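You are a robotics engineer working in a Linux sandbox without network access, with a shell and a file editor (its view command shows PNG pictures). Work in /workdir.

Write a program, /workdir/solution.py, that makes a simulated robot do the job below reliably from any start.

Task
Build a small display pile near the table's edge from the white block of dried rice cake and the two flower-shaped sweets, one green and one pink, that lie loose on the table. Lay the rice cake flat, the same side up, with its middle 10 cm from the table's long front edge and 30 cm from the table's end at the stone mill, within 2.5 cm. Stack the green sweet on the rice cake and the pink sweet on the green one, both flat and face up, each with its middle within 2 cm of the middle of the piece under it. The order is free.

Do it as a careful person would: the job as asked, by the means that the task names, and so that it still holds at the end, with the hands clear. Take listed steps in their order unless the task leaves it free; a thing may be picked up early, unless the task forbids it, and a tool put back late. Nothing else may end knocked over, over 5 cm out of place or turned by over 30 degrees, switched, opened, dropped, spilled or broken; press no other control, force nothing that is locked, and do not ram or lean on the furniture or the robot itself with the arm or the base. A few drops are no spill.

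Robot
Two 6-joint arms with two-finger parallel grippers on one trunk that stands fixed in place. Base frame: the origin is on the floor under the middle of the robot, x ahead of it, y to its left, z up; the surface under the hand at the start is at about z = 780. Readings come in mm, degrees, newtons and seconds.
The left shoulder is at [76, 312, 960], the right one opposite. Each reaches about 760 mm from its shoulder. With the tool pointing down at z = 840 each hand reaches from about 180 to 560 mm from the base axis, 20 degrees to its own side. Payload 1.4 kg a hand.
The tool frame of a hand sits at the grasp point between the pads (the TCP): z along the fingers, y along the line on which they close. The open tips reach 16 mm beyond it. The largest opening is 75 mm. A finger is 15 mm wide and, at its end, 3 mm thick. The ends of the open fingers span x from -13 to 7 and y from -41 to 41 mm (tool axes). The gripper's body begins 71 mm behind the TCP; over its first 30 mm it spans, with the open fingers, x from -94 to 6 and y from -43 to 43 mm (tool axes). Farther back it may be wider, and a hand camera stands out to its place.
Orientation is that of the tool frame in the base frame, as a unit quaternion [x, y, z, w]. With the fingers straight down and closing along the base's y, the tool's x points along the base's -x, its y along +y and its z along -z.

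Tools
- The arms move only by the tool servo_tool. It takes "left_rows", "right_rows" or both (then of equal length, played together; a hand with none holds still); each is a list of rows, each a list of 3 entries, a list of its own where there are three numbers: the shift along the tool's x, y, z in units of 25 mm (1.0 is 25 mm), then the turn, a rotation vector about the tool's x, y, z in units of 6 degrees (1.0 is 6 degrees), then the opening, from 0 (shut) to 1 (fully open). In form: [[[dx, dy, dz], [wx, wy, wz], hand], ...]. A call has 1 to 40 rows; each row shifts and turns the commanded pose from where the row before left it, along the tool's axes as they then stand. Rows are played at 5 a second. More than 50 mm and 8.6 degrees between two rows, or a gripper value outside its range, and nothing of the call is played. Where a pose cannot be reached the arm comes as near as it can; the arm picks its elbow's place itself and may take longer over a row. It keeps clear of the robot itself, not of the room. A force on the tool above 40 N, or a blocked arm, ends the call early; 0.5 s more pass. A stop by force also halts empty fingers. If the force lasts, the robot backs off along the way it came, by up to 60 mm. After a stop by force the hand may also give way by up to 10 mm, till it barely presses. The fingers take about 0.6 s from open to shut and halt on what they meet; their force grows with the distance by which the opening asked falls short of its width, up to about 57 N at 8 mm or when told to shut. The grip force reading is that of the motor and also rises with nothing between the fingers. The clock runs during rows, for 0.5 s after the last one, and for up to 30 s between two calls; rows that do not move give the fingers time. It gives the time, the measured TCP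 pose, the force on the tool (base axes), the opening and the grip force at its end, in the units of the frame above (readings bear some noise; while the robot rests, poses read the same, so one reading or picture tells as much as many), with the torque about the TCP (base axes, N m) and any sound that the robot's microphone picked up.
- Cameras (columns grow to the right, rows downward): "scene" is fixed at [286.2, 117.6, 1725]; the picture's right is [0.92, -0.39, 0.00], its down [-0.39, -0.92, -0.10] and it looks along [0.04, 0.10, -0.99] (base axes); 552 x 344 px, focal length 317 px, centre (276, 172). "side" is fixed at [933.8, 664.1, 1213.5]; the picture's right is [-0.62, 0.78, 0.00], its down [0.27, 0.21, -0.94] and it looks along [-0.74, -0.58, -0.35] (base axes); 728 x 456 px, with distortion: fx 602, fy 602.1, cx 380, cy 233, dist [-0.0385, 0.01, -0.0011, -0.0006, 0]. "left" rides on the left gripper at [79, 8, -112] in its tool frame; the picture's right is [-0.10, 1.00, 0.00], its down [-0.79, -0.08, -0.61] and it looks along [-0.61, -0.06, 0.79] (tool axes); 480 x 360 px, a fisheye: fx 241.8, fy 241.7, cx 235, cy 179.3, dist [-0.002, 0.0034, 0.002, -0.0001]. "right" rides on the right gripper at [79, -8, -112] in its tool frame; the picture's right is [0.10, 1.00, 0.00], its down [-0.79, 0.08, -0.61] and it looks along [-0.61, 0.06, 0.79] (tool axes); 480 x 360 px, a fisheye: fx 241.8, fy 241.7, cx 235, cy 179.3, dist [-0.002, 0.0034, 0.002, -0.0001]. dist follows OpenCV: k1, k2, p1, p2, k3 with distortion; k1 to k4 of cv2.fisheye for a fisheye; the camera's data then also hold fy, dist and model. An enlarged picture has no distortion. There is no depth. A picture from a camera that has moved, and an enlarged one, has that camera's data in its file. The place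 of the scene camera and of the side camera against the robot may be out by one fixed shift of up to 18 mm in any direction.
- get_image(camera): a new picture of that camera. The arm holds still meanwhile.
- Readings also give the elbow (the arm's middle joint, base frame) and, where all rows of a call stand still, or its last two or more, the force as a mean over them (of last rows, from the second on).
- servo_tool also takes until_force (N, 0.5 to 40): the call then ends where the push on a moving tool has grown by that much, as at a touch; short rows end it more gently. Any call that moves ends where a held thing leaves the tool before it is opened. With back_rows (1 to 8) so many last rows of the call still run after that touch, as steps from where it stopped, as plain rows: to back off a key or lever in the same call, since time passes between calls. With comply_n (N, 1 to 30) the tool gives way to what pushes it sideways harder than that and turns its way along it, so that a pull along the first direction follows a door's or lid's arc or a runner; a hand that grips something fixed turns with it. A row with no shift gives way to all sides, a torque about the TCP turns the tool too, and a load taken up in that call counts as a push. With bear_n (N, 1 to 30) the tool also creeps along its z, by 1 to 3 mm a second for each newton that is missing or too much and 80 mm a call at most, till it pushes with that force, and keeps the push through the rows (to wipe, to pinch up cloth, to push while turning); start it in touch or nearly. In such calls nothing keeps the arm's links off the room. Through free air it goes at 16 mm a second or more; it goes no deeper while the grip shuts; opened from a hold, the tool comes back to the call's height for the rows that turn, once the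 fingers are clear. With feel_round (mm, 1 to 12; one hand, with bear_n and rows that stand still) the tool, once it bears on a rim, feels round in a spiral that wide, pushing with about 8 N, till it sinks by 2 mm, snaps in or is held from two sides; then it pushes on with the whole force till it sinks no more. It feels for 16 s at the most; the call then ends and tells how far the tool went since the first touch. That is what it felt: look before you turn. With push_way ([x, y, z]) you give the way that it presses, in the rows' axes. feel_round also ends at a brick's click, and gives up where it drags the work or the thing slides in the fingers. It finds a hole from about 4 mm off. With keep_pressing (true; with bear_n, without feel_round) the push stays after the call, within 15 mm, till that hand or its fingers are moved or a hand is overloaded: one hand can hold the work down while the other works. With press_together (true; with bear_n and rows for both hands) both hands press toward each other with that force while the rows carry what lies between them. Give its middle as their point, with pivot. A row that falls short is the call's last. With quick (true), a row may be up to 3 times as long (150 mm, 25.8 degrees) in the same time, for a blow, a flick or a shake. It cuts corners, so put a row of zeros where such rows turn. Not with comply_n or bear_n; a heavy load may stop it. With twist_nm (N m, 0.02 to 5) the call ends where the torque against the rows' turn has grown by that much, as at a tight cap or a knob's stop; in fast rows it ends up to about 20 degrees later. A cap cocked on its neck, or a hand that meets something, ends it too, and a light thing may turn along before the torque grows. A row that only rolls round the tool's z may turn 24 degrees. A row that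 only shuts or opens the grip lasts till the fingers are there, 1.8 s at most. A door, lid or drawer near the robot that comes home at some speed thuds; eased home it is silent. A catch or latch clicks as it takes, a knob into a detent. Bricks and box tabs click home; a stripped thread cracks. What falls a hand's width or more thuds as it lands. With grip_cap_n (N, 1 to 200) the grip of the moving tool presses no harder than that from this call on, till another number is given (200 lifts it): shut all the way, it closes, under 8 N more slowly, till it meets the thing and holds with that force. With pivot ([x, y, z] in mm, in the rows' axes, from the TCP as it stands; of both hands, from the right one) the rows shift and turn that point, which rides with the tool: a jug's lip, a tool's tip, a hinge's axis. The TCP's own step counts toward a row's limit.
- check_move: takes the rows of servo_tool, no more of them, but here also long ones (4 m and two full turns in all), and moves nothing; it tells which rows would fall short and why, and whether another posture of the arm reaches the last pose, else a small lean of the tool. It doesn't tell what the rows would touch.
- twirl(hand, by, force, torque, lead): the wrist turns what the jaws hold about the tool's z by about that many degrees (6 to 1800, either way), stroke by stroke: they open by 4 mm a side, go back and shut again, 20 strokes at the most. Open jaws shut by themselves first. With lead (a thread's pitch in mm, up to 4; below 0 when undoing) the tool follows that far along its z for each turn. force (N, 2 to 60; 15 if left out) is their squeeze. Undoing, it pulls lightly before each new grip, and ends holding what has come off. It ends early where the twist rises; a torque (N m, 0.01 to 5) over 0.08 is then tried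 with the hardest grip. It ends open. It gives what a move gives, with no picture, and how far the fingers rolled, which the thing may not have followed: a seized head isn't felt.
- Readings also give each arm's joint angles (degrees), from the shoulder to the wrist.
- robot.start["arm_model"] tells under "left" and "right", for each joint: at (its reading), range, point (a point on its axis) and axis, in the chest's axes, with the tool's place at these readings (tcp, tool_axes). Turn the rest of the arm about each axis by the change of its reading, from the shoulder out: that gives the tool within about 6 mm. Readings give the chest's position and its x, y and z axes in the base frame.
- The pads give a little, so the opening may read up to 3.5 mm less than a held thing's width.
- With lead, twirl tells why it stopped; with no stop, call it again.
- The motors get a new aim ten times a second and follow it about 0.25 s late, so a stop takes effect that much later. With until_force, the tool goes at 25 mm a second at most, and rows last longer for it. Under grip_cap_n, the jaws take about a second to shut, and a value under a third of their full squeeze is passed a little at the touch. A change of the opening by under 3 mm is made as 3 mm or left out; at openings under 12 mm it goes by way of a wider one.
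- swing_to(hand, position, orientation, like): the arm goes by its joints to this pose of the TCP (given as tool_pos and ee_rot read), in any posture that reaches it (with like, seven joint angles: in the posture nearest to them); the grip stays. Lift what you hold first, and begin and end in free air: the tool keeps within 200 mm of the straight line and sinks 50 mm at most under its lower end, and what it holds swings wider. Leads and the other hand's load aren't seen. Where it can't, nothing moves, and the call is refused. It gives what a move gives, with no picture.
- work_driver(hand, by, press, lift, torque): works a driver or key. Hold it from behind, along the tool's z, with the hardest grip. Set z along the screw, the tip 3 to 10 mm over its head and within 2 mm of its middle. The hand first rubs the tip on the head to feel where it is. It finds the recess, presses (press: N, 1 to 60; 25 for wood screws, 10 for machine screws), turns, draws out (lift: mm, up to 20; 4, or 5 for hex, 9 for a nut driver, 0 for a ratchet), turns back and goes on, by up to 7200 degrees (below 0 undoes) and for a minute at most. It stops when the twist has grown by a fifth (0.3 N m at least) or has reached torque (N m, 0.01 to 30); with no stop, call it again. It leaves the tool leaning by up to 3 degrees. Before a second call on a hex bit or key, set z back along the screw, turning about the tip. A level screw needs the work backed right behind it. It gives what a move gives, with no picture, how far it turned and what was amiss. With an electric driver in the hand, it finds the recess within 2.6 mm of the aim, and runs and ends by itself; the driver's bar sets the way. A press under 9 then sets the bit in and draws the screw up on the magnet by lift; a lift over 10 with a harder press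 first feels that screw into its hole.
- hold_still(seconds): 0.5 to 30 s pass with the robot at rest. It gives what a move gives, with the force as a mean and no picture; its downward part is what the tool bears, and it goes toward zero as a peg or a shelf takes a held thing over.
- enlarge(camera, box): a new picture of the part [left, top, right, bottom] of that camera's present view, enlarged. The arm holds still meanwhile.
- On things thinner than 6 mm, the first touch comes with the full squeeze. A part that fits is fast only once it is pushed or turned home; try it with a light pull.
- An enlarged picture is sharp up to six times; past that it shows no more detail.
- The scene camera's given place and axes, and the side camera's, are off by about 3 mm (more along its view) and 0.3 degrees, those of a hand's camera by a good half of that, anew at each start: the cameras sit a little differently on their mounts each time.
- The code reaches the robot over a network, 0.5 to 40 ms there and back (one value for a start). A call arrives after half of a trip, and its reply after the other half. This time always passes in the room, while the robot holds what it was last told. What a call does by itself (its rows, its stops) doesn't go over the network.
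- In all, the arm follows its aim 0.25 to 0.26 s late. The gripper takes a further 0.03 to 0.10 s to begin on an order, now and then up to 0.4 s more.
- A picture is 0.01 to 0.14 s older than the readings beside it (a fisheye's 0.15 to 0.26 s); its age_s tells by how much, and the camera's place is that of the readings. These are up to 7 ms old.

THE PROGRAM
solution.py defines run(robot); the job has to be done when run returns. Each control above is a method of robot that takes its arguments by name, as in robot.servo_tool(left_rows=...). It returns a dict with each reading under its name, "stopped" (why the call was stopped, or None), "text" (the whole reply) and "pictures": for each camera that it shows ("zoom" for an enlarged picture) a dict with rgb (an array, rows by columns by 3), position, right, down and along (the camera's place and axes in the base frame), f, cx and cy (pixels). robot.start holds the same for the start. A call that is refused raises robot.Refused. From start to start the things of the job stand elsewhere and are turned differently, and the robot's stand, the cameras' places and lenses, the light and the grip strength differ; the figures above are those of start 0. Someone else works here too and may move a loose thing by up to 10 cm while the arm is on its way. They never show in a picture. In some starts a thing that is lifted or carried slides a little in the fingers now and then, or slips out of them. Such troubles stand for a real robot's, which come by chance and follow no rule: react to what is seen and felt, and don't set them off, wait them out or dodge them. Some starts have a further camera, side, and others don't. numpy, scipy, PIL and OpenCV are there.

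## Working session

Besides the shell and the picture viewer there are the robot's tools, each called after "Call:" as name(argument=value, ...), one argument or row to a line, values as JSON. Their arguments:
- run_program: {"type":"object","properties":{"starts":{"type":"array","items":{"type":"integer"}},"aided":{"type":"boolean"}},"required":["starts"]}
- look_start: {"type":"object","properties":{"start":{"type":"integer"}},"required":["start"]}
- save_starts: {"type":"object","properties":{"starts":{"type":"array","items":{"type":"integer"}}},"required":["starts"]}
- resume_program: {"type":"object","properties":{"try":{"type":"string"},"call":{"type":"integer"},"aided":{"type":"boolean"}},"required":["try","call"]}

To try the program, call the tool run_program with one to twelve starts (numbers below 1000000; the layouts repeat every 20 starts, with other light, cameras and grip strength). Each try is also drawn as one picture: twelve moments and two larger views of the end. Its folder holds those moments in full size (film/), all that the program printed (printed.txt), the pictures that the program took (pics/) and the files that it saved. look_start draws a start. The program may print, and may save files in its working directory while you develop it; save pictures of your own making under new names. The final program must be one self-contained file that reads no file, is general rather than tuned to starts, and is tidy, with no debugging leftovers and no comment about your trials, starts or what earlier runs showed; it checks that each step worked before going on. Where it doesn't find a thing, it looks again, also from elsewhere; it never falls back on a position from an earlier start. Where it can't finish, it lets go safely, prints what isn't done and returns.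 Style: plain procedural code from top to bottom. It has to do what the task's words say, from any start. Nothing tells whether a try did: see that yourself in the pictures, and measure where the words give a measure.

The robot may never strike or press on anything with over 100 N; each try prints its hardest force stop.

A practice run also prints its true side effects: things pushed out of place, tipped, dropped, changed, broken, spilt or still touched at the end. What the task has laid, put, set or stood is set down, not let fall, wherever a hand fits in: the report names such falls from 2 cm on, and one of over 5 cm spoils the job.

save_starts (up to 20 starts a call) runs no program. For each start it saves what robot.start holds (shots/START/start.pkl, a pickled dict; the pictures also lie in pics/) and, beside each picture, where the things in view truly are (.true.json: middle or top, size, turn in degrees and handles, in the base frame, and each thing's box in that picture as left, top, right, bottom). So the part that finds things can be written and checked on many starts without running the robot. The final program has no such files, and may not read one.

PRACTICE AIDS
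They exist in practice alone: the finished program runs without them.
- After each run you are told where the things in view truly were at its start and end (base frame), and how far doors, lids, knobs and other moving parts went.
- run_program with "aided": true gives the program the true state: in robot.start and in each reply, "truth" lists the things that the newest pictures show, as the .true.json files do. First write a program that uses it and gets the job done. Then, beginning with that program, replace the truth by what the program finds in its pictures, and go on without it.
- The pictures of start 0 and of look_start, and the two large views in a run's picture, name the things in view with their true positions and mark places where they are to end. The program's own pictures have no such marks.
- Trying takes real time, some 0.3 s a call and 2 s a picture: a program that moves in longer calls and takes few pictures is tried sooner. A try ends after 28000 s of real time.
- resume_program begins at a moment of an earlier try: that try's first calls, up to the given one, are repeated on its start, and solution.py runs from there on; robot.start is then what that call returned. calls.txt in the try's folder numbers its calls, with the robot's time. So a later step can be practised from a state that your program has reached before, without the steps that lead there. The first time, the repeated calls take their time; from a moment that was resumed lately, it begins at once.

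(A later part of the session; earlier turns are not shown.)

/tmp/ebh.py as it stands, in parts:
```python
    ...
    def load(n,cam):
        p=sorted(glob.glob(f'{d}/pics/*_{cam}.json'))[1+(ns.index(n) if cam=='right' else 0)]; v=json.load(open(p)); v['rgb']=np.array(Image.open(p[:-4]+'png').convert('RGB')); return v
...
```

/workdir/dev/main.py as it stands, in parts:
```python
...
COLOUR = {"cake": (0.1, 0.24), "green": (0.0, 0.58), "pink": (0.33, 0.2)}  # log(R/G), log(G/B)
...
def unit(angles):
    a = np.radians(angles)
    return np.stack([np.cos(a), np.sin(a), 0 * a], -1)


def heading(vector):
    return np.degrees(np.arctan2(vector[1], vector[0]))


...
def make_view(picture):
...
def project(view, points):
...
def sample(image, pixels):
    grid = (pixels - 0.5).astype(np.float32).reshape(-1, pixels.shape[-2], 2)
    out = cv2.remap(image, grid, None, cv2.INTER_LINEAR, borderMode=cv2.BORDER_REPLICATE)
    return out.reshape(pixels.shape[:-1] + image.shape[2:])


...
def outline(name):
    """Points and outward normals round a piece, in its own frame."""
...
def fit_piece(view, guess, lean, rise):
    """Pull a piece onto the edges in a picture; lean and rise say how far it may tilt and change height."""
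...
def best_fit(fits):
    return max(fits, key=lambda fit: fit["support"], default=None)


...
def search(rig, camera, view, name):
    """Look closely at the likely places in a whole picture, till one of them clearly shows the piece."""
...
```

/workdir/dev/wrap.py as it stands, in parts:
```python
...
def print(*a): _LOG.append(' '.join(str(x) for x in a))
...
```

View /workdir/pics/a.png

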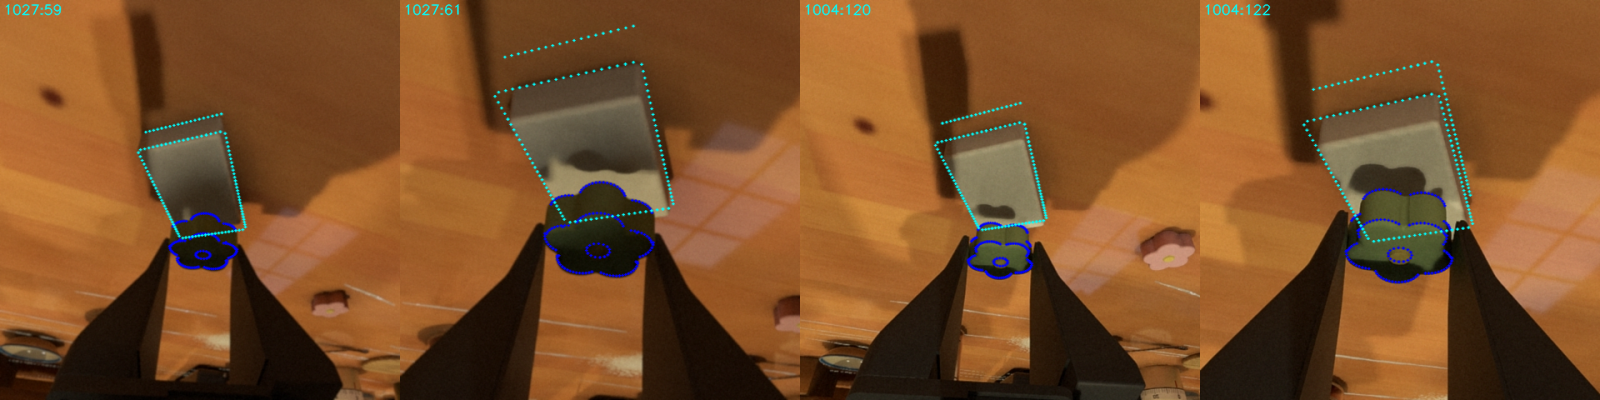

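```bash
cd /workdir; cat > dev/t22.py <<'E'
import sys,glob,pickle,numpy as np
sys.path.insert(0,'/workdir/dev')
import main as M
from multiprocessing import Pool
np.set_printoptions(suppress=True,precision=1)
def one(d):
    try: F=pickle.load(open(d+'/fits.pkl','rb'))
    except Exception as e: return []
    out=[]
    for i,f in enumerate(F):
        o=f['out']
        if f['fn']=='find_in' and o and f['view']['position'][2]<1200:
            v=M.make_view(f['view']); a=f['args']
            lean=a[4] if len(a)>4 else 4.0
            way=M.unit(M.heading(o['foot']-v['position']))
            fits=[M.fit_piece(v,dict(o,foot=o['foot']+way*s+M.UP*z),lean,15.0) for s,z in ((0,0),(7,0),(13,-4),(-7,0),(-13,4))]
            b=M.best_fit(fits)
            base=i and F[i-1]['fn']=='held_piece' and F[i-1]['view']['n']==f['view']['n']
            out.append((d.split('/')[-1],f['view']['n'],o['name'],bool(base),o['support'],b['support'],b['foot']-o['foot'],[round(x['support'],2) for x in fits]))
    return out
if __name__=='__main__':
    ds=[d for run in sys.argv[1:] for d in sorted(glob.glob(f'/workdir/runs/{run}_start*'))]
    with Pool(4) as p: R=sum(p.map(one,ds),[])
    print(len(R))
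    for r in R:
        if np.linalg.norm(r[6])>4: print(r[0],r[1],r[2],'base' if r[3] else '',f'{r[4]:.2f}->{r[5]:.2f}',r[6],np.array(r[7]).round(2).tolist())
E
OMP_NUM_THREADS=1 python dev/t22.py 030 032 033 034
```

```text
1376
030_start712 72 cake  0.69->0.78 [ 2.3 -2.7 -2.6] [0.78, 0.78, 0.43, 0.55, 0.55]
030_start714 151 green  0.53->0.51 [ 5.2 -2.7 -4.5] [0.51, 0.4, 0.41, 0.44, 0.39]
030_start714 251 green  0.52->0.50 [11.2 -4.9 -9. ] [0.5, 0.39, 0.4, 0.4, 0.35]
030_start715 24 cake  0.86->0.84 [-4.  -9.1  6.8] [0.84, 0.79, 0.79, 0.84, 0.8]
030_start717 24 cake  0.74->0.72 [-0.2  3.9 -1.9] [0.68, 0.69, 0.72, 0.68, 0.68]
030_start718 9 cake  0.80->0.82 [-0.9 -6.1  4.5] [0.78, 0.78, 0.77, 0.82, 0.55]
032_start1000 137 cake base 0.64->0.62 [-3.7 -1.1  3.3] [0.62, 0.44, 0.61, 0.56, 0.56]
032_start1004 122 cake base 0.59->0.69 [14.   5.4 -5.1] [0.53, 0.56, 0.69, 0.45, 0.49]
032_start1004 154 cake base 0.78->0.71 [-2.4  0.3  3.7] [0.71, 0.57, 0.56, 0.65, 0.65]
032_start1008 80 cake  0.79->0.77 [-4.5  4.9  6.1] [0.76, 0.77, 0.43, 0.6, 0.53]
033_start1014 46 cake  0.72->0.80 [ 2.4  2.6 -2.4] [0.8, 0.79, 0.8, 0.46, 0.46]
033_start1014 150 cake base 0.73->0.67 [-11.7  -5.1   5. ] [0.63, 0.5, 0.61, 0.67, 0.66]
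033_start1016 24 cake  0.75->0.77 [ -4.3 -17.6  10.6] [0.75, 0.74, 0.75, 0.74, 0.77]
033_start1018 69 cake  0.79->0.81 [-4.  -5.3  5.9] [0.75, 0.81, 0.32, 0.55, 0.56]
033_start1019 14 cake  0.77->0.79 [ -2.3 -23.4  16.9] [0.78, 0.73, 0.61, 0.79, 0.58]
033_start1020 108 cake base 0.75->0.62 [-3.4 -0.8  3.1] [0.62, 0.52, 0.54, 0.57, 0.57]
034_start1024 62 cake base 0.76->0.64 [-3.2 -0.2  3.3] [0.64, 0.62, 0.62, 0.51, 0.62]
034_start1057 24 cake  0.70->0.70 [-0.3 -6.3  4.8] [0.7, 0.67, 0.66, 0.67, 0.67]
```

```bash
cd /workdir; cat > dev/t23.py <<'E'
import sys,glob,pickle,numpy as np
sys.path.insert(0,'/workdir/dev')
import main as M
from multiprocessing import Pool
np.set_printoptions(suppress=True,precision=2)
def side(v,o):
    p,n=M.outline('cake'); eye=(v['position']-o['foot'])@o['axes']; s=eye-p
    f=np.degrees(np.arctan2(np.sum(n*s,1),s[:,2]))>15
    if f.sum()<5: return None
    g=lambda q: np.median(M.sample(v['tint'],M.project(v,o['foot']+q@o['axes'].T)),0)
    return g(p[f]+M.UP*6), g(p[f]+n[f]*7), g(p*0.9+M.UP*15)
def one(d):
    F=pickle.load(open(d+'/fits.pkl','rb')); out=[]
    for i,f in enumerate(F):
        o=f['out']
        if f['fn']=='find_in' and o and o['name']=='cake' and f['view']['position'][2]<1200:
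            r=side(M.make_view(f['view']),o)
            base=i and F[i-1]['fn']=='held_piece' and F[i-1]['view']['n']==f['view']['n']
            if r: out.append((d.split('/')[-1],f['view']['n'],bool(base),o['support'],*r))
    return out
if __name__=='__main__':
    ds=[d for run in sys.argv[1:] for d in sorted(glob.glob(f'/workdir/runs/{run}_start*'))]
    with Pool(4) as p: R=sum(p.map(one,ds),[])
    d=np.array([np.linalg.norm(r[4][:2]-np.array(M.COLOUR['cake'])) for r in R])
    e=np.array([np.linalg.norm(r[4][:2]-r[6][:2])/np.linalg.norm(r[5][:2]-r[6][:2]) for r in R])
    print(len(R),np.percentile(d,[5,50,90,97,99]),np.percentile(e,[5,50,90,97,99]))
    for i in np.argsort(-e)[:14]: r=R[i];print(r[0],r[1],r[2],round(r[3],2),r[4],r[5],r[6],round(d[i],2),round(e[i],2))
E
OMP_NUM_THREADS=1 python dev/t23.py 030 032 033 034
```

```text
519 [0.1  0.21 0.44 0.55 0.58] [0.22 0.35 0.64 0.89 1.04]
033_start1017 73 False 0.65 [0.2  0.26 1.17] [0.11 0.22 0.95] [0.09 0.24 1.24] 0.1 3.37
033_start1017 32 False 0.78 [0.2  0.26 1.16] [0.06 0.2  1.01] [0.09 0.24 1.28] 0.11 3.26
030_start717 35 False 0.69 [0.25 0.3  1.2 ] [0.08 0.17 1.03] [0.12 0.23 1.29] 0.16 2.04
033_start1017 34 False 0.65 [0.16 0.24 1.15] [0.06 0.21 1.02] [0.09 0.24 1.27] 0.06 1.67
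030_start717 53 False 0.59 [0.16 0.16 0.71] [0.14 0.17 0.71] [0.1  0.23 1.31] 0.1 1.21
032_start1007 29 False 0.75 [0.46 0.68 1.01] [0.43 0.67 1.08] [0.15 0.29 1.05] 0.57 1.05
030_start713 83 False 0.87 [0.46 0.7  0.99] [0.45 0.7  1.11] [0.21 0.37 0.98] 0.58 1.01
034_start1025 20 False 0.9 [0.46 0.75 1.01] [0.45 0.76 1.14] [0.11 0.34 1.25] 0.62 0.99
032_start1007 33 False 0.75 [0.46 0.69 0.98] [0.48 0.68 0.91] [0.14 0.28 0.99] 0.58 0.98
032_start1007 35 False 0.76 [0.46 0.69 0.96] [0.51 0.67 0.85] [0.15 0.29 0.98] 0.58 0.97
032_start1007 27 False 0.83 [0.45 0.66 0.95] [0.47 0.67 1.05] [0.15 0.28 1.22] 0.55 0.97
032_start1007 31 False 0.75 [0.46 0.7  0.97] [0.53 0.67 0.81] [0.14 0.29 0.99] 0.58 0.95
032_start1004 122 True 0.59 [0.45 0.66 1.09] [0.48 0.68 1.11] [0.18 0.32 1.14] 0.55 0.93
032_start1009 31 False 0.89 [0.4  0.62 1.09] [0.39 0.68 1.21] [0.07 0.27 1.35] 0.48 0.92
```

Call:
run_program(
  starts=[2000,2001,2002,2003,2004,2005,2006,2007,2008,2009,2012,2013],
)

```text
start 2000: the program ran to its end; ended at 268 s after 230 calls; force stops 0; side effects: none; picture: runs/035_start2000/film.png
truly, at the start (base frame, mm): dried rice cake middle [491.0, 127.0, 787.0], turned 112.0 degrees; table front strip top [460.0, 380.0, 780.0], turned -90.0 degrees; pressed sugar sweet middle [529.0, -61.0, 786.0], turned 80.0 degrees; pressed sugar sweet middle [505.0, 36.0, 786.0], turned 40.0 degrees; teaspoon middle [615.0, 180.0, 787.0], turned -84.0 degrees; tin lid middle [680.0, -70.0, 859.0], turned -98.0 degrees; tin lid middle [680.0, -280.0, 859.0], turned -98.0 degrees; soybean tin middle [680.0, -70.0, 822.0], turned -98.0 degrees; wooden paddle middle [625.0, 382.0, 784.0], turned -86.0 degrees; soybean flour tin middle [680.0, -280.0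, 822.0], turned -98.0 degrees; kitchen timer dial middle [710.0, 290.0, 828.0], turned to 0.0 degrees (shut 0.0, open 355.0); kitchen timer middle [710.0, 290.0, 797.0], turned -90.0 degrees
truly, at the end (base frame, mm): dried rice cake middle [425.0, -68.0, 787.0], turned 41.0 degrees; table front strip top [460.0, 380.0, 780.0], turned -90.0 degrees; pressed sugar sweet middle [428.0, -63.0, 801.0], turned 87.0 degrees; pressed sugar sweet middle [429.0, -64.0, 814.0], turned 26.0 degrees; wooden paddle middle [625.0, 382.0, 784.0], turned -86.0 degrees; tin lid middle [705.0, 460.0, 859.0], turned -98.0 degrees; kitchen scale tare button middle [682.0, 560.0, 799.0], slid to -0.0 (shut 0.0, open 2.0)
truly, parts that move: kitchen timer dial turns from 0 (shut) to 355 (open) degrees: 0 at the start, 0 to 0 on the way, 0 at the end; kitchen scale tare button slides from 0 (shut) to 2 (open) mm: -0 at the start, -0 to -0 on the way, -0 at the end; induction plate heat dial turns from 210 (shut) to 0 (open) degrees: 210 at the start, 210 to 210 on the way, 210 at the end
349 lines; The pile is built.

start 2001: the program ran to its end; ended at 142 s after 134 calls; force stops 0; side effects: none; picture: runs/035_start2001/film.png
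truly, at the start (base frame, mm): dried rice cake middle [337.0, 60.0, 787.0], turned 106.0 degrees; table front strip top [410.0, 280.0, 780.0], turned -90.0 degrees; pressed sugar sweet middle [474.0, -27.0, 786.0], turned -83.0 degrees; pressed sugar sweet middle [343.0, -20.0, 786.0], turned -137.0 degrees; tin lid middle [630.0, -170.0, 859.0], turned -98.0 degrees; soybean tin middle [630.0, -170.0, 822.0], turned -98.0 degrees; teaspoon middle [565.0, 80.0, 787.0], turned -84.0 degrees; tin lid middle [630.0, -380.0, 859.0], turned -98.0 degrees; soybean flour tin middle [630.0, -380.0, 822.0], turned -98.0 degrees; wooden paddle middle [575.0, 282.0, 784.0], turned -86.0 degrees; kitchen timer dial middle [660.0, 190.0, 828.0], turned to 0.0 degrees (shut 0.0, open 355.0); kitchen timer middle [660.0, 190.0, 797.0], turned -90.0 degrees; small dish middle [758.0, -280.0, 792.0], turned -90.0 degrees; tin lid middle [655.0, 360.0, 859.0], turned -98.0 degrees; matcha tin middle [655.0, 360.0, 822.0], turned -98.0 degrees; induction plate heat dial middle [739.0, 40.0, 817.0], turned to 210.0 degrees (shut 210.0, open 0.0)
truly, at the end (base frame, mm): dried rice cake middle [365.0, -174.0, 787.0], turned 100.0 degrees; table front strip top [410.0, 280.0, 780.0], turned -90.0 degrees; pressed sugar sweet middle [363.0, -174.0, 801.0], turned -98.0 degrees; pressed sugar sweet middle [361.0, -174.0, 814.0], turned -172.0 degrees; tin lid middle [630.0, -380.0, 859.0], turned -98.0 degrees; kitchen scale tare button middle [632.0, 460.0, 799.0], slid to -0.0 (shut 0.0, open 2.0); soybean flour tin middle [630.0, -380.0, 822.0], turned -98.0 degrees; tin lid middle [655.0, 360.0, 859.0], turned -98.0 degrees; matcha tin middle [655.0, 360.0, 822.0], turned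 -98.0 degrees
truly, parts that move: kitchen timer dial turns from 0 (shut) to 355 (open) degrees: 0 at the start, 0 to 0 on the way, 0 at the end; induction plate heat dial turns from 210 (shut) to 0 (open) degrees: 210 at the start, 210 to 210 on the way, 210 at the end; kitchen scale tare button slides from 0 (shut) to 2 (open) mm: -0 at the start, -0 to -0 on the way, -0 at the end
205 lines; The pile is built.

start 2002: the program ran to its end; ended at 159 s after 142 calls; force stops 0; side effects: none; picture: runs/035_start2002/film.png
truly, at the start (base frame, mm): dried rice cake middle [336.0, 22.0, 787.0], turned 90.0 degrees; table front strip top [460.0, 330.0, 780.0], turned -90.0 degrees; pressed sugar sweet middle [555.0, -95.0, 786.0], turned -13.0 degrees; pressed sugar sweet middle [437.0, -12.0, 786.0], turned 162.0 degrees; teaspoon middle [615.0, 130.0, 787.0], turned -84.0 degrees; tin lid middle [680.0, -330.0, 859.0], turned -98.0 degrees; tin lid middle [680.0, -120.0, 859.0], turned -98.0 degrees; soybean flour tin middle [680.0, -330.0, 822.0], turned -98.0 degrees; soybean tin middle [680.0, -120.0, 822.0], turned -98.0 degrees; wooden paddle middle [625.0, 332.0, 784.0], turned -86.0 degrees; kitchen timer dial middle [710.0, 240.0, 828.0], turned to 0.0 degrees (shut 0.0, open 355.0); kitchen timer middle [710.0, 240.0, 797.0], turned -90.0 degrees
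truly, at the end (base frame, mm): dried rice cake middle [423.0, -120.0, 787.0], turned 105.0 degrees; table front strip top [460.0, 330.0, 780.0], turned -90.0 degrees; pressed sugar sweet middle [428.0, -115.0, 801.0], turned 50.0 degrees; pressed sugar sweet middle [430.0, -115.0, 814.0], turned 122.0 degrees; kitchen scale tare button middle [682.0, 510.0, 799.0], slid to -0.0 (shut 0.0, open 2.0)
truly, parts that move: kitchen timer dial turns from 0 (shut) to 355 (open) degrees: 0 at the start, 0 to 0 on the way, 0 at the end; kitchen scale tare button slides from 0 (shut) to 2 (open) mm: -0 at the start, -0 to -0 on the way, -0 at the end; induction plate heat dial turns from 210 (shut) to 0 (open) degrees: 210 at the start, 210 to 210 on the way, 210 at the end
217 lines; The pile is built.

start 2003: the program ran to its end; ended at 165 s after 142 calls; force stops 0; side effects: none; picture: runs/035_start2003/film.png
truly, at the start (base frame, mm): dried rice cake middle [521.0, 207.0, 787.0], turned -140.0 degrees; table front strip top [460.0, 380.0, 780.0], turned -90.0 degrees; pressed sugar sweet middle [552.0, 53.0, 786.0], turned -15.0 degrees; pressed sugar sweet middle [340.0, 149.0, 786.0], turned -179.0 degrees; tin lid middle [680.0, -70.0, 859.0], turned -98.0 degrees; soybean tin middle [680.0, -70.0, 822.0], turned -98.0 degrees
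truly, at the end (base frame, mm): dried rice cake middle [411.0, -80.0, 787.0], turned -140.0 degrees; table front strip top [460.0, 380.0, 780.0], turned -90.0 degrees; pressed sugar sweet middle [412.0, -82.0, 801.0], turned -49.0 degrees; pressed sugar sweet middle [411.0, -82.0, 814.0], turned 131.0 degrees; wooden paddle middle [625.0, 382.0, 784.0], turned -86.0 degrees
truly, parts that move: kitchen timer dial turns from 0 (shut) to 355 (open) degrees: 0 at the start, 0 to 0 on the way, 0 at the end; induction plate heat dial turns from 210 (shut) to 0 (open) degrees: 210 at the start, 210 to 210 on the way, 210 at the end
213 lines; The pile is built.

start 2004: the program ran to its end; ended at 133 s after 119 calls; force stops 0; side effects: none; picture: runs/035_start2004/film.png
truly, at the start (base frame, mm): dried rice cake middle [360.0, 138.0, 787.0], turned 80.0 degrees; table front strip top [410.0, 280.0, 780.0], turned -90.0 degrees; pressed sugar sweet middle [502.0, -26.0, 786.0], turned 49.0 degrees; pressed sugar sweet middle [386.0, -37.0, 786.0], turned -138.0 degrees; teaspoon middle [565.0, 80.0, 787.0], turned -84.0 degrees; wooden paddle middle [575.0, 282.0, 784.0], turned -86.0 degrees; kitchen timer dial middle [660.0, 190.0, 828.0], turned to 0.0 degrees (shut 0.0, open 355.0); kitchen timer middle [660.0, 190.0, 797.0], turned -90.0 degrees; tin lid middle [655.0, 360.0, 859.0], turned -98.0 degrees; tin lid middle [630.0, -170.0, 859.0], turned -98.0 degrees; matcha tin middle [655.0, 360.0, 822.0], turned -98.0 degrees; soybean tin middle [630.0, -170.0, 822.0], turned -98.0 degrees; induction plate heat dial middle [739.0, 40.0, 817.0], turned to 210.0 degrees (shut 210.0, open 0.0); tin lid middle [630.0, -380.0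, 859.0], turned -98.0 degrees; kitchen scale tare button middle [632.0, 460.0, 799.0], slid to -0.0 (shut 0.0, open 2.0); soybean flour tin middle [630.0, -380.0, 822.0], turned -98.0 degrees
truly, at the end (base frame, mm): dried rice cake middle [374.0, -163.0, 787.0], turned 34.0 degrees; table front strip top [410.0, 280.0, 780.0], turned -90.0 degrees; pressed sugar sweet middle [373.0, -162.0, 801.0], turned 13.0 degrees; pressed sugar sweet middle [374.0, -162.0, 814.0], turned -168.0 degrees; tin lid middle [630.0, -380.0, 859.0], turned -98.0 degrees; soybean flour tin middle [630.0, -380.0, 822.0], turned -98.0 degrees; kitchen scale tare button middle [632.0, 460.0, 799.0], slid to -0.0 (shut 0.0, open 2.0); tin lid middle [655.0, 360.0, 859.0], turned -98.0 degrees
truly, parts that move: kitchen timer dial turns from 0 (shut) to 355 (open) degrees: 0 at the start, 0 to 0 on the way, 0 at the end; induction plate heat dial turns from 210 (shut) to 0 (open) degrees: 210 at the start, 210 to 210 on the way, 210 at the end; kitchen scale tare button slides from 0 (shut) to 2 (open) mm: -0 at the start, -0 to -0 on the way, -0 at the end
183 lines; The pile is built.

start 2005: the program ran to its end; ended at 141 s after 122 calls; force stops 0; side effects: none; picture: runs/035_start2005/film.png
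truly, at the start (base frame, mm): dried rice cake middle [317.0, 81.0, 787.0], turned -128.0 degrees; table front strip top [360.0, 280.0, 780.0], turned -90.0 degrees; pressed sugar sweet middle [418.0, 31.0, 786.0], turned -58.0 degrees; pressed sugar sweet middle [387.0, -108.0, 786.0], turned 152.0 degrees; teaspoon middle [515.0, 80.0, 787.0], turned -84.0 degrees; tin lid middle [580.0, -170.0, 859.0], turned -98.0 degrees; wooden paddle middle [525.0, 282.0, 784.0], turned -86.0 degrees; soybean tin middle [580.0, -170.0, 822.0], turned -98.0 degrees; kitchen timer dial middle [610.0, 190.0, 828.0], turned to 0.0 degrees (shut 0.0, open 355.0); kitchen timer middle [610.0, 190.0, 797.0], turned -90.0 degrees; tin lid middle [580.0, -380.0, 859.0], turned -98.0 degrees; soybean flour tin middle [580.0, -380.0, 822.0], turned -98.0 degrees; tin lid middle [605.0, 360.0, 859.0], turned -98.0 degrees; induction plate heat dial middle [689.0, 40.0, 817.0], turned to 210.0 degrees (shut 210.0, open 0.0); matcha tin middle [605.0, 360.0, 822.0], turned -98.0 degrees
truly, at the end (base frame, mm): dried rice cake middle [317.0, -168.0, 787.0], turned -152.0 degrees; table front strip top [360.0, 280.0, 780.0], turned -90.0 degrees; pressed sugar sweet middle [320.0, -168.0, 801.0], turned -96.0 degrees; pressed sugar sweet middle [321.0, -166.0, 814.0], turned 123.0 degrees; tin lid middle [580.0, -380.0, 859.0], turned -98.0 degrees; kitchen scale tare button middle [582.0, 460.0, 799.0], slid to -0.0 (shut 0.0, open 2.0); soybean flour tin middle [580.0, -380.0, 822.0], turned -98.0 degrees; tin lid middle [605.0, 360.0, 859.0], turned -98.0 degrees; matcha tin middle [605.0, 360.0, 822.0], turned -98.0 degrees; wooden paddle middle [525.0, 282.0, 784.0], turned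 -86.0 degrees; kitchen scale middle [665.0, 520.0, 789.0], turned -87.0 degrees
truly, parts that move: kitchen timer dial turns from 0 (shut) to 355 (open) degrees: 0 at the start, 0 to 0 on the way, 0 at the end; induction plate heat dial turns from 210 (shut) to 0 (open) degrees: 210 at the start, 210 to 210 on the way, 210 at the end; kitchen scale tare button slides from 0 (shut) to 2 (open) mm: -0 at the start, -0 to -0 on the way, -0 at the end
187 lines; The pile is built.

start 2006: the program ran to its end; ended at 192 s after 166 calls; force stops 0; side effects: none; picture: runs/035_start2006/film.png
truly, at the start (base frame, mm): dried rice cake middle [369.0, 133.0, 787.0], turned 164.0 degrees; table front strip top [360.0, 330.0, 780.0], turned -90.0 degrees; pressed sugar sweet middle [440.0, 2.0, 786.0], turned -163.0 degrees; pressed sugar sweet middle [320.0, -49.0, 786.0], turned -178.0 degrees; teaspoon middle [515.0, 130.0, 787.0], turned -84.0 degrees; tin lid middle [580.0, -120.0, 859.0], turned -98.0 degrees; wooden paddle middle [525.0, 332.0, 784.0], turned -86.0 degrees; soybean tin middle [580.0, -120.0, 822.0], turned -98.0 degrees; tin lid middle [580.0, -330.0, 859.0], turned -98.0 degrees; kitchen timer dial middle [610.0, 240.0, 828.0], turned to 0.0 degrees (shut 0.0, open 355.0); kitchen timer middle [610.0, 240.0, 797.0], turned -90.0 degrees; soybean flour tin middle [580.0, -330.0, 822.0], turned -98.0 degrees; tin lid middle [605.0, 410.0, 859.0], turned -98.0 degrees; induction plate heat dial middle [689.0, 90.0, 817.0], turned to 210.0 degrees (shut 210.0, open 0.0); matcha tin middle [605.0, 410.0, 822.0], turned -98.0 degrees; small dish middle [708.0, -230.0, 792.0], turned -90.0 degrees
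truly, at the end (base frame, mm): dried rice cake middle [323.0, -114.0, 787.0], turned 109.0 degrees; table front strip top [360.0, 330.0, 780.0], turned -90.0 degrees; pressed sugar sweet middle [325.0, -114.0, 801.0], turned 162.0 degrees; pressed sugar sweet middle [323.0, -115.0, 814.0], turned 162.0 degrees; kitchen scale tare button middle [582.0, 510.0, 799.0], slid to -0.0 (shut 0.0, open 2.0); tin lid middle [605.0, 410.0, 859.0], turned -98.0 degrees; tin lid middle [580.0, -330.0, 859.0], turned -98.0 degrees; wooden paddle middle [525.0, 332.0, 784.0], turned -86.0 degrees; matcha tin middle [605.0, 410.0, 822.0], turned -98.0 degrees; soybean flour tin middle [580.0, -330.0, 822.0], turned -98.0 degrees; kitchen scale middle [665.0, 570.0, 789.0], turned -87.0 degrees
truly, parts that move: kitchen timer dial turns from 0 (shut) to 355 (open) degrees: 0 at the start, 0 to 0 on the way, 0 at the end; induction plate heat dial turns from 210 (shut) to 0 (open) degrees: 210 at the start, 210 to 210 on the way, 210 at the end; kitchen scale tare button slides from 0 (shut) to 2 (open) mm: -0 at the start, -0 to -0 on the way, -0 at the end
245 lines; The pile is built.

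start 2007: the program ran to its end; ended at 158 s after 134 calls; force stops 0; side effects: none; picture: runs/035_start2007/film.png
truly, at the start (base frame, mm): dried rice cake middle [422.0, 169.0, 787.0], turned -13.0 degrees; table front strip top [410.0, 330.0, 780.0], turned -90.0 degrees; pressed sugar sweet middle [483.0, -12.0, 786.0], turned 142.0 degrees; pressed sugar sweet middle [460.0, 49.0, 786.0], turned -28.0 degrees; kitchen scale tare button middle [632.0, 510.0, 799.0], slid to -0.0 (shut 0.0, open 2.0); tin lid middle [655.0, 410.0, 859.0], turned -98.0 degrees; wooden paddle middle [575.0, 332.0, 784.0], turned -86.0 degrees; matcha tin middle [655.0, 410.0, 822.0], turned -98.0 degrees; tin lid middle [630.0, -120.0, 859.0], turned -98.0 degrees; soybean tin middle [630.0, -120.0, 822.0], turned -98.0 degrees; kitchen scale middle [715.0, 570.0, 789.0], turned -87.0 degrees; teaspoon middle [565.0, 130.0, 787.0], turned -84.0 degrees
truly, at the end (base frame, mm): dried rice cake middle [377.0, -113.0, 787.0], turned 36.0 degrees; table front strip top [410.0, 330.0, 780.0], turned -90.0 degrees; pressed sugar sweet middle [375.0, -111.0, 801.0], turned 123.0 degrees; pressed sugar sweet middle [377.0, -113.0, 814.0], turned -53.0 degrees; kitchen scale tare button middle [632.0, 510.0, 799.0], slid to -0.0 (shut 0.0, open 2.0); tin lid middle [655.0, 410.0, 859.0], turned -98.0 degrees; wooden paddle middle [575.0, 332.0, 784.0], turned -86.0 degrees; tin lid middle [630.0, -330.0, 859.0], turned -98.0 degrees; matcha tin middle [655.0, 410.0, 822.0], turned -98.0 degrees; soybean flour tin middle [630.0, -330.0, 822.0], turned -98.0 degrees
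truly, parts that move: kitchen scale tare button slides from 0 (shut) to 2 (open) mm: -0 at the start, -0 to -0 on the way, -0 at the end; kitchen timer dial turns from 0 (shut) to 355 (open) degrees: 0 at the start, 0 to 0 on the way, 0 at the end; induction plate heat dial turns from 210 (shut) to 0 (open) degrees: 210 at the start, 210 to 210 on the way, 210 at the end
207 lines; The pile is built.

start 2008: the program ran to its end; ended at 202 s after 171 calls; force stops 0; side effects: none; picture: runs/035_start2008/film.png
truly, at the start (base frame, mm): dried rice cake middle [293.0, 203.0, 787.0], turned -71.0 degrees; table front strip top [360.0, 380.0, 780.0], turned -90.0 degrees; pressed sugar sweet middle [427.0, 69.0, 786.0], turned 169.0 degrees; pressed sugar sweet middle [279.0, 2.0, 786.0], turned -119.0 degrees; teaspoon middle [515.0, 180.0, 787.0], turned -84.0 degrees; tin lid middle [580.0, -70.0, 859.0], turned -98.0 degrees; soybean tin middle [580.0, -70.0, 822.0], turned -98.0 degrees; wooden paddle middle [525.0, 382.0, 784.0], turned -86.0 degrees; kitchen timer dial middle [610.0, 290.0, 828.0], turned to 0.0 degrees (shut 0.0, open 355.0); tin lid middle [580.0, -280.0, 859.0], turned -98.0 degrees; kitchen timer middle [610.0, 290.0, 797.0], turned -90.0 degrees; soybean flour tin middle [580.0, -280.0, 822.0], turned -98.0 degrees; induction plate heat dial middle [689.0, 140.0, 817.0], turned to 210.0 degrees (shut 210.0, open 0.0); tin lid middle [605.0, 460.0, 859.0], turned -98.0 degrees; matcha tin middle [605.0, 460.0, 822.0], turned -98.0 degrees; small dish middle [708.0, -180.0, 792.0], turned -90.0 degrees
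truly, at the end (base frame, mm): dried rice cake middle [319.0, -61.0, 787.0], turned -145.0 degrees; table front strip top [360.0, 380.0, 780.0], turned -90.0 degrees; pressed sugar sweet middle [319.0, -56.0, 801.0], turned 164.0 degrees; pressed sugar sweet middle [318.0, -57.0, 814.0], turned -157.0 degrees; tin lid middle [605.0, 460.0, 859.0], turned -98.0 degrees; kitchen scale tare button middle [582.0, 560.0, 799.0], slid to -0.0 (shut 0.0, open 2.0); wooden paddle middle [525.0, 382.0, 784.0], turned -86.0 degrees; matcha tin middle [605.0, 460.0, 822.0], turned -98.0 degrees; tin lid middle [580.0, -280.0, 859.0], turned -98.0 degrees; soybean flour tin middle [580.0, -280.0, 822.0], turned -98.0 degrees
truly, parts that move: kitchen timer dial turns from 0 (shut) to 355 (open) degrees: 0 at the start, 0 to 0 on the way, 0 at the end; induction plate heat dial turns from 210 (shut) to 0 (open) degrees: 210 at the start, 210 to 210 on the way, 210 at the end; kitchen scale tare button slides from 0 (shut) to 2 (open) mm: -0 at the start, -0 to -0 on the way, -0 at the end
258 lines; The pile is built.

start 2009: the program ran to its end; ended at 197 s after 182 calls; force stops 0; side effects: none; picture: runs/035_start2009/film.png
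truly, at the start (base frame, mm): dried rice cake middle [391.0, 187.0, 787.0], turned 42.0 degrees; table front strip top [460.0, 330.0, 780.0], turned -90.0 degrees; pressed sugar sweet middle [550.0, 99.0, 786.0], turned -121.0 degrees; pressed sugar sweet middle [366.0, 88.0, 786.0], turned 117.0 degrees; wooden paddle middle [625.0, 332.0, 784.0], turned -86.0 degrees; teaspoon middle [615.0, 130.0, 787.0], turned -84.0 degrees; tin lid middle [705.0, 410.0, 859.0], turned -98.0 degrees; tin lid middle [680.0, -120.0, 859.0], turned -98.0 degrees; matcha tin middle [705.0, 410.0, 822.0], turned -98.0 degrees
truly, at the end (base frame, mm): dried rice cake middle [418.0, -122.0, 787.0], turned 40.0 degrees; table front strip top [460.0, 330.0, 780.0], turned -90.0 degrees; pressed sugar sweet middle [419.0, -121.0, 801.0], turned -165.0 degrees; pressed sugar sweet middle [422.0, -116.0, 814.0], turned 83.0 degrees
truly, parts that move: induction plate heat dial turns from 210 (shut) to 0 (open) degrees: 210 at the start, 210 to 210 on the way, 210 at the end
285 lines; The pile is built.

start 2012: the program ran to its end; ended at 231 s after 205 calls; force stops 0; side effects: none; picture: runs/035_start2012/film.png
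truly, at the start (base frame, mm): dried rice cake middle [419.0, 202.0, 787.0], turned -102.0 degrees; table front strip top [410.0, 330.0, 780.0], turned -90.0 degrees; pressed sugar sweet middle [533.0, 2.0, 786.0], turned 68.0 degrees; pressed sugar sweet middle [386.0, 6.0, 786.0], turned -39.0 degrees; teaspoon middle [565.0, 130.0, 787.0], turned -84.0 degrees; wooden paddle middle [575.0, 332.0, 784.0], turned -86.0 degrees; kitchen timer dial middle [660.0, 240.0, 828.0], turned to 0.0 degrees (shut 0.0, open 355.0); kitchen timer middle [660.0, 240.0, 797.0], turned -90.0 degrees; tin lid middle [655.0, 410.0, 859.0], turned -98.0 degrees; tin lid middle [630.0, -120.0, 859.0], turned -98.0 degrees; matcha tin middle [655.0, 410.0, 822.0], turned -98.0 degrees; induction plate heat dial middle [739.0, 90.0, 817.0], turned to 210.0 degrees (shut 210.0, open 0.0); soybean tin middle [630.0, -120.0, 822.0], turned -98.0 degrees
truly, at the end (base frame, mm): dried rice cake middle [368.0, -109.0, 787.0], turned -144.0 degrees; table front strip top [410.0, 330.0, 780.0], turned -90.0 degrees; pressed sugar sweet middle [368.0, -107.0, 801.0], turned 50.0 degrees; pressed sugar sweet middle [368.0, -110.0, 814.0], turned -57.0 degrees; kitchen scale tare button middle [632.0, 510.0, 799.0], slid to -0.0 (shut 0.0, open 2.0); tin lid middle [655.0, 410.0, 859.0], turned -98.0 degrees; wooden paddle middle [575.0, 332.0, 784.0], turned -86.0 degrees; tin lid middle [630.0, -330.0, 859.0], turned -98.0 degrees; matcha tin middle [655.0, 410.0, 822.0], turned -98.0 degrees; soybean flour tin middle [630.0, -330.0, 822.0], turned -98.0 degrees
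truly, parts that move: kitchen timer dial turns from 0 (shut) to 355 (open) degrees: 0 at the start, 0 to 0 on the way, 0 at the end; induction plate heat dial turns from 210 (shut) to 0 (open) degrees: 210 at the start, 210 to 210 on the way, 210 at the end; kitchen scale tare button slides from 0 (shut) to 2 (open) mm: -0 at the start, -0 to -0 on the way, -0 at the end
307 lines; The pile is built.

start 2013: the program ran to its end; ended at 192 s after 169 calls; force stops 0; side effects: none; picture: runs/035_start2013/film.png
truly, at the start (base frame, mm): dried rice cake middle [420.0, 22.0, 787.0], turned 16.0 degrees; table front strip top [410.0, 330.0, 780.0], turned -90.0 degrees; pressed sugar sweet middle [500.0, -92.0, 786.0], turned -4.0 degrees; pressed sugar sweet middle [334.0, -57.0, 786.0], turned 100.0 degrees; tin lid middle [630.0, -120.0, 859.0], turned -98.0 degrees; tin lid middle [630.0, -330.0, 859.0], turned -98.0 degrees; soybean tin middle [630.0, -120.0, 822.0], turned -98.0 degrees; soybean flour tin middle [630.0, -330.0, 822.0], turned -98.0 degrees; teaspoon middle [565.0, 130.0, 787.0], turned -84.0 degrees
truly, at the end (base frame, mm): dried rice cake middle [368.0, -118.0, 787.0], turned 32.0 degrees; table front strip top [410.0, 330.0, 780.0], turned -90.0 degrees; pressed sugar sweet middle [365.0, -119.0, 801.0], turned -22.0 degrees; pressed sugar sweet middle [365.0, -118.0, 814.0], turned 87.0 degrees; kitchen scale tare button middle [632.0, 510.0, 799.0], slid to -0.0 (shut 0.0, open 2.0); tin lid middle [655.0, 410.0, 859.0], turned -98.0 degrees; tin lid middle [630.0, -330.0, 859.0], turned -98.0 degrees; wooden paddle middle [575.0, 332.0, 784.0], turned -86.0 degrees; matcha tin middle [655.0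, 410.0, 822.0], turned -98.0 degrees; soybean flour tin middle [630.0, -330.0, 822.0], turned -98.0 degrees
truly, parts that move: kitchen scale tare button slides from 0 (shut) to 2 (open) mm: -0 at the start, -0 to -0 on the way, -0 at the end; induction plate heat dial turns from 210 (shut) to 0 (open) degrees: 210 at the start, 210 to 210 on the way, 210 at the end; kitchen timer dial turns from 0 (shut) to 355 (open) degrees: 0 at the start, 0 to 0 on the way, 0 at the end
249 lines; The pile is built.
```

```bash
cd /workdir; python dev/score.py 035
```

```text
2000 cake:l22!B! cake:l22!R! cake:l22!B! cake:l30 cake:r15 green:r22 pink:l22 None {'stopped in row 2 (left hand): the held thing left ', 'stopped in row 3 (left hand): the held thing left '}
2001 cake:r15 green:r15 pink:r15 None 
2002 cake:r15 green:r22!R! green:r15 pink:r15 None 
2003 cake:l22!R! cake:l22 green:l30 pink:l22 None 
2004 cake:l30 green:r22 pink:r15 None 
2005 cake:l22 green:r15 pink:r15 None 
2006 pink*:r15 cake:r22 green:r15 pink:r15 None 
2007 cake:l22 green:r22 pink:r22!R! pink:l22 None 
2008 cake:l15!B! cake:l15 cake:l22 green:l15 pink:r15 None {'stopped in row 3 (left hand): the held thing left '}
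2009 cake:l30!R! cake:l30 green:l30 green:r15 pink:r15 None 
2012 EBH cake:l22!R! cake:l22 cake:r15 green:r30 pink:r15 None 
2013 pink*:l15 cake:l22 green:r15 pink:r15 None 
```

```bash
cd /workdir; cat > dev/t24.py <<'E'
import sys,re,glob,numpy as np
ok=[]
for run in sys.argv[1:]:
  for d in sorted(glob.glob(f'/workdir/runs/{run}_start*')):
    L=open(d+'/dbg.txt').read().split('\n')
    for i,l in enumerate(L):
        if '> reach_round cake' in l:
            seq=[]
            for m in L[i+1:i+8]:
                q=re.search(r' t([\d.]+) \w rows(\d+) \[([^\]]*)\].* w([\d.]+) g([\d.]+)',m)
                if not q: break
                seq.append((float(q.group(4)),float(q.group(5)),float(q.group(3).split()[2]),'left the' in m or 'thing left' in m))
            if any(s[3] for s in seq): print(d.split('/')[-1],seq)
            else: ok.append(seq[0][:2]+seq[-1][:2])
ok=np.array(ok);print(len(ok));print(np.percentile(ok,[0,10,25,50,75,90,100],axis=0))
E
python dev/t24.py 030 032 033 034 035
```

```text
033_start1016 [(54.7, 2.8, 800.4, False), (54.7, 2.4, 802.2, False), (50.9, 3.3, 818.3, False), (20.8, 0.0, 818.9, True)]
033_start1017 [(57.3, 2.1, 800.6, False), (39.3, 0.2, 826.2, True)]
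033_start1018 [(54.8, 2.4, 795.3, False), (36.0, 0.0, 823.0, True)]
034_start1031 [(57.5, 2.3, 794.9, False), (57.5, 1.6, 820.2, False), (28.0, 0.1, 830.6, True)]
035_start2000 [(55.2, 3.4, 802.5, False), (53.6, 10.6, 819.2, False), (24.0, 0.1, 838.8, True)]
035_start2000 [(54.8, 3.3, 802.8, False), (33.6, 0.1, 824.2, True)]
035_start2008 [(51.2, 3.7, 794.3, False), (23.6, 0.1, 826.4, True)]
80
[[47.6    1.8   45.4    2.4  ]
 [50.59   2.8   50.49   3.1  ]
 [50.7    3.5   50.7    3.475]
 [51.3    3.7   51.2    3.75 ]
 [51.5    4.025 51.4    4.1  ]
 [53.05   4.31  51.6    4.71 ]
 [57.6    8.7   57.2   14.8  ]]
```

```bash
cd /workdir; cat dev/p_grip.py; echo ------; cat dev/grip2.py; ls -d runs/02[2-9]* | tr '\n' ' '
```

```text
class Done(BaseException): pass
def fingers(rig, hand, openings, **options):
    r = rig['robot'].r.servo_tool(**{hand + '_rows': [[[0,0,0],[0,0,0], o / 75] for o in openings]}, **options)
    t = r['time'] - rig['read']['time']
    rig['read'] = r
    return r[hand+'_gripper_width'], r[hand+'_grip_force'], round(t, 1), int(bool(r['stopped']))
LONG = True
_holds = holds
def holds(piece):
    return [h for h in _holds(piece) if (grip_width(piece, pointing(h['yaw'], 0)) > 50) == LONG]
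def find_goal(rig, view, pieces):
    rig['leeway'] = 5
    return np.array([370., -100, 780])
def next_step(rig, pieces, goal):
    return 'cake', pieces['cake']['foot'] + [0, -50, 0], None
def take_step(rig, view, pieces, goal, name, target, below):
    plan = plan_carry(rig, view, pieces['cake'], [pieces[k] for k in pieces if k != 'cake'], target)
    if not plan: raise Done
    hand = plan['hand']; width = 60 if LONG else 40
    rng = np.random.default_rng(len(_LOG))
    if reach_round(rig, plan, pieces['cake'], opening_for(width)):
        for cycle in range(30):
            wide = 75 if LONG or cycle % 2 else 62
            cap = (4, 5)[cycle % 3 == 2]
            fingers(rig, hand, [wide - rng.uniform(0, 2)])
            a = fingers(rig, hand, [0] * 6, grip_cap_n=cap)
            print('G', width, wide, cap, *a)
            if a[0] < width * 0.77 or a[1] > 14:
                print('BROKE', fingers(rig, hand, [0] * 3)); raise Done
        rig['blocks'] = rig.get('blocks', 0) + 1
        fingers(rig, hand, [opening_for(width)])
    park(rig, hand)
    if rig.get('blocks') == 10: raise Done
    return True
_run0 = run
def run(robot):
    try: _run0(robot)
    except Done: pass
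------
import sys,glob,numpy as np,collections,re
D=collections.defaultdict(list)
for s,N in ((65,180),(28,100),(104,38),(102,43),(101,12),(7,13)):
    f=f'runs/023_start{s}/dbg.txt'
    L=open(f).read().split('\n')
    n=max(int(m.group(1)) for l in L if (m:=re.match(r'#(\d+)',l)))
    T={int(l.split()[0]):float(l.split()[1]) for l in open(f.replace('dbg','calls'))}
    G=[l.split()[1:] for l in L if l.startswith('G ')][:N]
    k=n; 
    for g in G:
        k+=1
        D['open'+('near' if 'near' in g[0] else '')].append((round(T[k]-T[k-1],1),0))
        for j,x in enumerate(g[1:]):
            k+=1
            w,F=map(float,x.strip('!').split(','))
            if j==0 and w>10: D[g[0].replace('+3','')].append((round(T[k]-T[k-1],1),w))
            elif j==1 and len(g)==4: D['second'].append((round(T[k]-T[k-1],1),w))
for k,v in D.items():
    print(k)
    for t in sorted({a for a,b in v}):
        w=[b for a,b in v if a==t]; print('   ',t,len(w),sorted(collections.Counter(np.round(w).astype(int).tolist()).items()))
runs/022_start7 runs/023_start101 runs/023_start102 runs/023_start104 runs/023_start28 runs/023_start65 runs/023_start7 runs/024_start101 runs/024_start104 runs/024_start65 runs/024_start7 runs/025_start103 runs/025_start106 runs/025_start16 runs/025_start256 runs/025_start28 runs/025_start7 runs/026_start103 runs/026_start104 runs/026_start16 runs/026_start256 runs/026_start28 runs/026_start7 runs/027_start700 runs/027_start701 runs/027_start702 runs/027_start703 runs/027_start704 runs/027_start705 runs/027_start706 runs/027_start707 runs/027_start708 runs/027_start709 runs/027_start710 runs/027_start711 runs/028_start720 runs/028_start722 runs/028_start723 runs/028_start724 runs/028_start727 runs/028_start728 runs/029_start721 runs/029_start725 runs/029_start729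 runs/029_start730 runs/029_start731 runs/029_start733 
```

```bash
cd /workdir; python - <<'E'
import glob,collections,numpy as np
for run in ('024','025','026'):
  for d in sorted(glob.glob(f'runs/{run}_start*')):
    D=collections.defaultdict(list)
    for l in open(d+'/dbg.txt'):
        if l.startswith('G '):
            p=l.split()
            if p[1]=='60': D[p[3]].append((float(p[4]),float(p[5])))
    for k,v in sorted(D.items()):
        v=np.array(v); c=collections.Counter(np.round(v[:,0]).astype(int).tolist())
        print(d[5:],'cap',k,len(v),sorted(c.items()),'g',np.percentile(v[:,1],[5,50,95,100]).round(1))
E
```

```text
(no output)
```

```bash
cd /workdir; for d in runs/024_start7 runs/025_start7 runs/026_start7; do echo $d; grep -a -m4 "^G" $d/dbg.txt; grep -a -c "^G" $d/dbg.txt; grep -A22 "^def take_step" $d/solution.py | tail -22 | head -0; done; awk '/^class Done/,/^# ---- development/' runs/025_start7/solution.py | sed -n 1,45p
```

```text
runs/024_start7
G f37 35.6,2.3,1.7,0 35.6,2.0,0.7,0
G f36 36.1,1.9,2.2,1 36.1,2.2,0.7,0
G f35 33.4,4.7,1.6,1 33.4,4.7,0.7,0
G f36c7 34.8,3.1,1.7,0 34.8,3.2,0.7,0
40
runs/025_start7
G c3r1 33.4,5.6,1.5,0 33.2,4.6,0.7,0
G c3r3 34.1,3.6,1.7,0 34.1,3.4,0.7,0
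G c3r15 33.2,5.3,3.9,0 33.2,5.4,0.7,0
G c1r1 36.7,1.6,1.4,0 36.7,1.6,0.7,0
240
runs/026_start7
G c3 35.6,2.3,3.5,0 35.6,1.7,0.8,0
G c2 35.2,2.2,3.3,0 35.2,2.9,0.7,0
G c1.5 37.6,2.4,3.3,0 37.4,1.0,0.7,0
G c3 36.1,2.1,3.5,0 36.1,2.1,0.7,0
252
class Done(BaseException): pass
def fingers(rig, hand, openings, **options):
    r = rig['robot'].r.servo_tool(**{hand + '_rows': [[[0,0,0],[0,0,0], o / 75] for o in openings]}, **options)
    t = r['time'] - rig['read']['time']
    rig['read'] = r
    return f"{r[hand+'_gripper_width']},{r[hand+'_grip_force']},{t:.1f},{int(bool(r['stopped']))}"
STRAT = {'c3r1': (1, 3), 'c3r3': (3, 3), 'c3r15': (15, 3), 'c1r1': (1, 1), 'c1r15': (15, 1)}
def take_hold(rig, plan, mapped, width):
    hand = plan['hand']
    rng = np.random.default_rng(1)
    for block in range(6):
        piece = reach_round(rig, plan, mapped, opening_for(width)) or reach_round(rig, plan, mapped, opening_for(width))
        if piece:
            for cycle in range(8):
                for key, (rows, cap) in STRAT.items():
                    fingers(rig, hand, [rng.uniform(46, 49)])
                    print('G', key, fingers(rig, hand, [0] * rows, grip_cap_n=cap), fingers(rig, hand, [0]))
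                    if rig['read'][hand + '_gripper_width'] < 30.5: raise Done
            fingers(rig, hand, [62])
        park(rig, hand)
        mapped = survey(rig)[1]['cake']
    raise Done
_run0 = run
def run(robot):
    try: _run0(robot)
    except Done: pass


# ---- development logging ----
```

```bash
cd /workdir; python - <<'E'
import glob,collections,numpy as np
for d in sorted(glob.glob('runs/02[89]_start*')):
    D=collections.defaultdict(list)
    for l in open(d+'/dbg.txt'):
        if l.startswith('G '):
            p=l.split()
            try: D[(p[1],p[3])].append((float(p[4]),float(p[5])))
            except: D[l[:30]].append((0,0)); break
        if l.startswith('BROKE'): print(d,l.strip())
    for k,v in sorted(D.items(),key=str):
        v=np.array(v); c=collections.Counter(np.round(v[:,0]).astype(int).tolist())
        print(d[5:],k,len(v),' '.join(f'{a}:{b}' for a,b in sorted(c.items())),'g',np.percentile(v[:,1],[5,50,95,100]).round(1))
E
```

```text
028_start720 ('60', '2') 160 52:6 53:41 54:29 55:53 56:9 57:5 58:12 59:4 60:1 g [1.3 2.1 3.1 4.4]
028_start720 ('60', '3') 140 48:1 50:2 51:12 52:21 53:64 54:25 55:8 56:2 57:3 58:1 59:1 g [2.  2.8 4.3 7.1]
028_start722 ('60', '2') 160 49:1 51:4 52:18 53:32 54:61 55:25 56:6 57:3 58:3 59:3 60:4 g [1.4 2.2 3.4 6.5]
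028_start722 ('60', '3') 140 48:1 49:1 50:6 51:12 52:57 53:29 54:20 55:4 56:2 57:4 59:4 g [2.  2.9 4.3 7.8]
028_start723 ('60', '2') 160 50:1 52:5 53:37 54:35 55:49 56:8 57:3 58:11 59:10 60:1 g [1.2 2.  3.1 4.7]
028_start723 ('60', '3') 140 50:6 51:6 52:45 53:48 54:25 55:3 56:3 57:2 59:1 60:1 g [ 1.8  2.9  4.1 12. ]
028_start724 ('60', '2') 160 51:4 52:29 53:40 54:65 55:22 g [1.6 2.3 3.5 3.9]
028_start724 ('60', '3') 140 50:6 51:18 52:65 53:34 54:17 g [ 2.1  3.   4.4 10.2]
028_start727 ('60', '2') 160 52:27 53:37 54:69 55:20 56:3 57:2 58:1 60:1 g [1.4 2.3 3.5 4. ]
028_start727 ('60', '3') 140 48:1 50:7 51:6 52:78 53:18 54:28 55:2 g [1.9 3.1 4.4 7.5]
028_start728 ('60', '2') 160 50:1 51:3 52:21 53:41 54:43 55:6 56:12 57:9 58:12 59:11 60:1 g [1.4 2.3 3.4 5. ]
028_start728 ('60', '3') 140 49:2 50:14 51:25 52:58 53:14 54:17 55:6 56:2 58:1 60:1 g [2.  3.3 5.  9.3]
runs/029_start721 BROKE (46.3, 6.9, 1.1, 0)
029_start721 ('60', '4') 96 48:4 49:12 50:33 51:12 52:25 53:7 54:2 56:1 g [ 2.5  3.9  5.6 19.1]
029_start721 ('60', '5') 47 48:5 49:15 50:13 51:11 52:3 g [2.8 4.9 6.2 7. ]
029_start725 ('60', '4') 120 49:3 50:27 51:38 52:26 53:8 54:6 55:1 57:1 58:5 59:3 60:2 g [2.5 3.6 5.1 6.6]
029_start725 ('60', '5') 60 48:2 49:20 50:26 51:7 52:5 g [3.  5.  6.5 6.9]
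029_start729 ('60', '4') 200 49:2 50:13 51:38 52:103 53:44 g [2.6 3.4 4.7 6.5]
029_start729 ('60', '5') 100 49:2 50:53 51:35 52:10 g [3.4 4.5 5.4 6.3]
runs/029_start730 BROKE (49.0, 6.0, 1.1, 0)
029_start730 ('60', '4') 155 49:2 50:39 51:48 52:57 53:9 g [ 2.8  3.8  5.4 16.2]
029_start730 ('60', '5') 77 48:2 49:17 50:46 51:2 52:10 g [3.1 5.1 6.6 7.6]
runs/029_start731 BROKE (49.2, 4.9, 1.1, 0)
029_start731 ('60', '4') 81 48:1 49:7 50:29 51:16 52:20 53:4 54:3 55:1 g [ 2.4  3.7  5.2 22.3]
029_start731 ('60', '5') 40 47:2 48:5 49:15 50:9 51:9 g [3.1 4.8 6.6 7.7]
runs/029_start733 BROKE (50.6, 3.0, 1.1, 0)
029_start733 ('60', '4') 86 48:1 49:6 50:18 51:21 52:35 53:5 g [ 2.6  3.6  5.  14.7]
029_start733 ('60', '5') 42 48:3 49:5 50:20 51:13 53:1 g [3.3 4.4 5.9 6.2]
```

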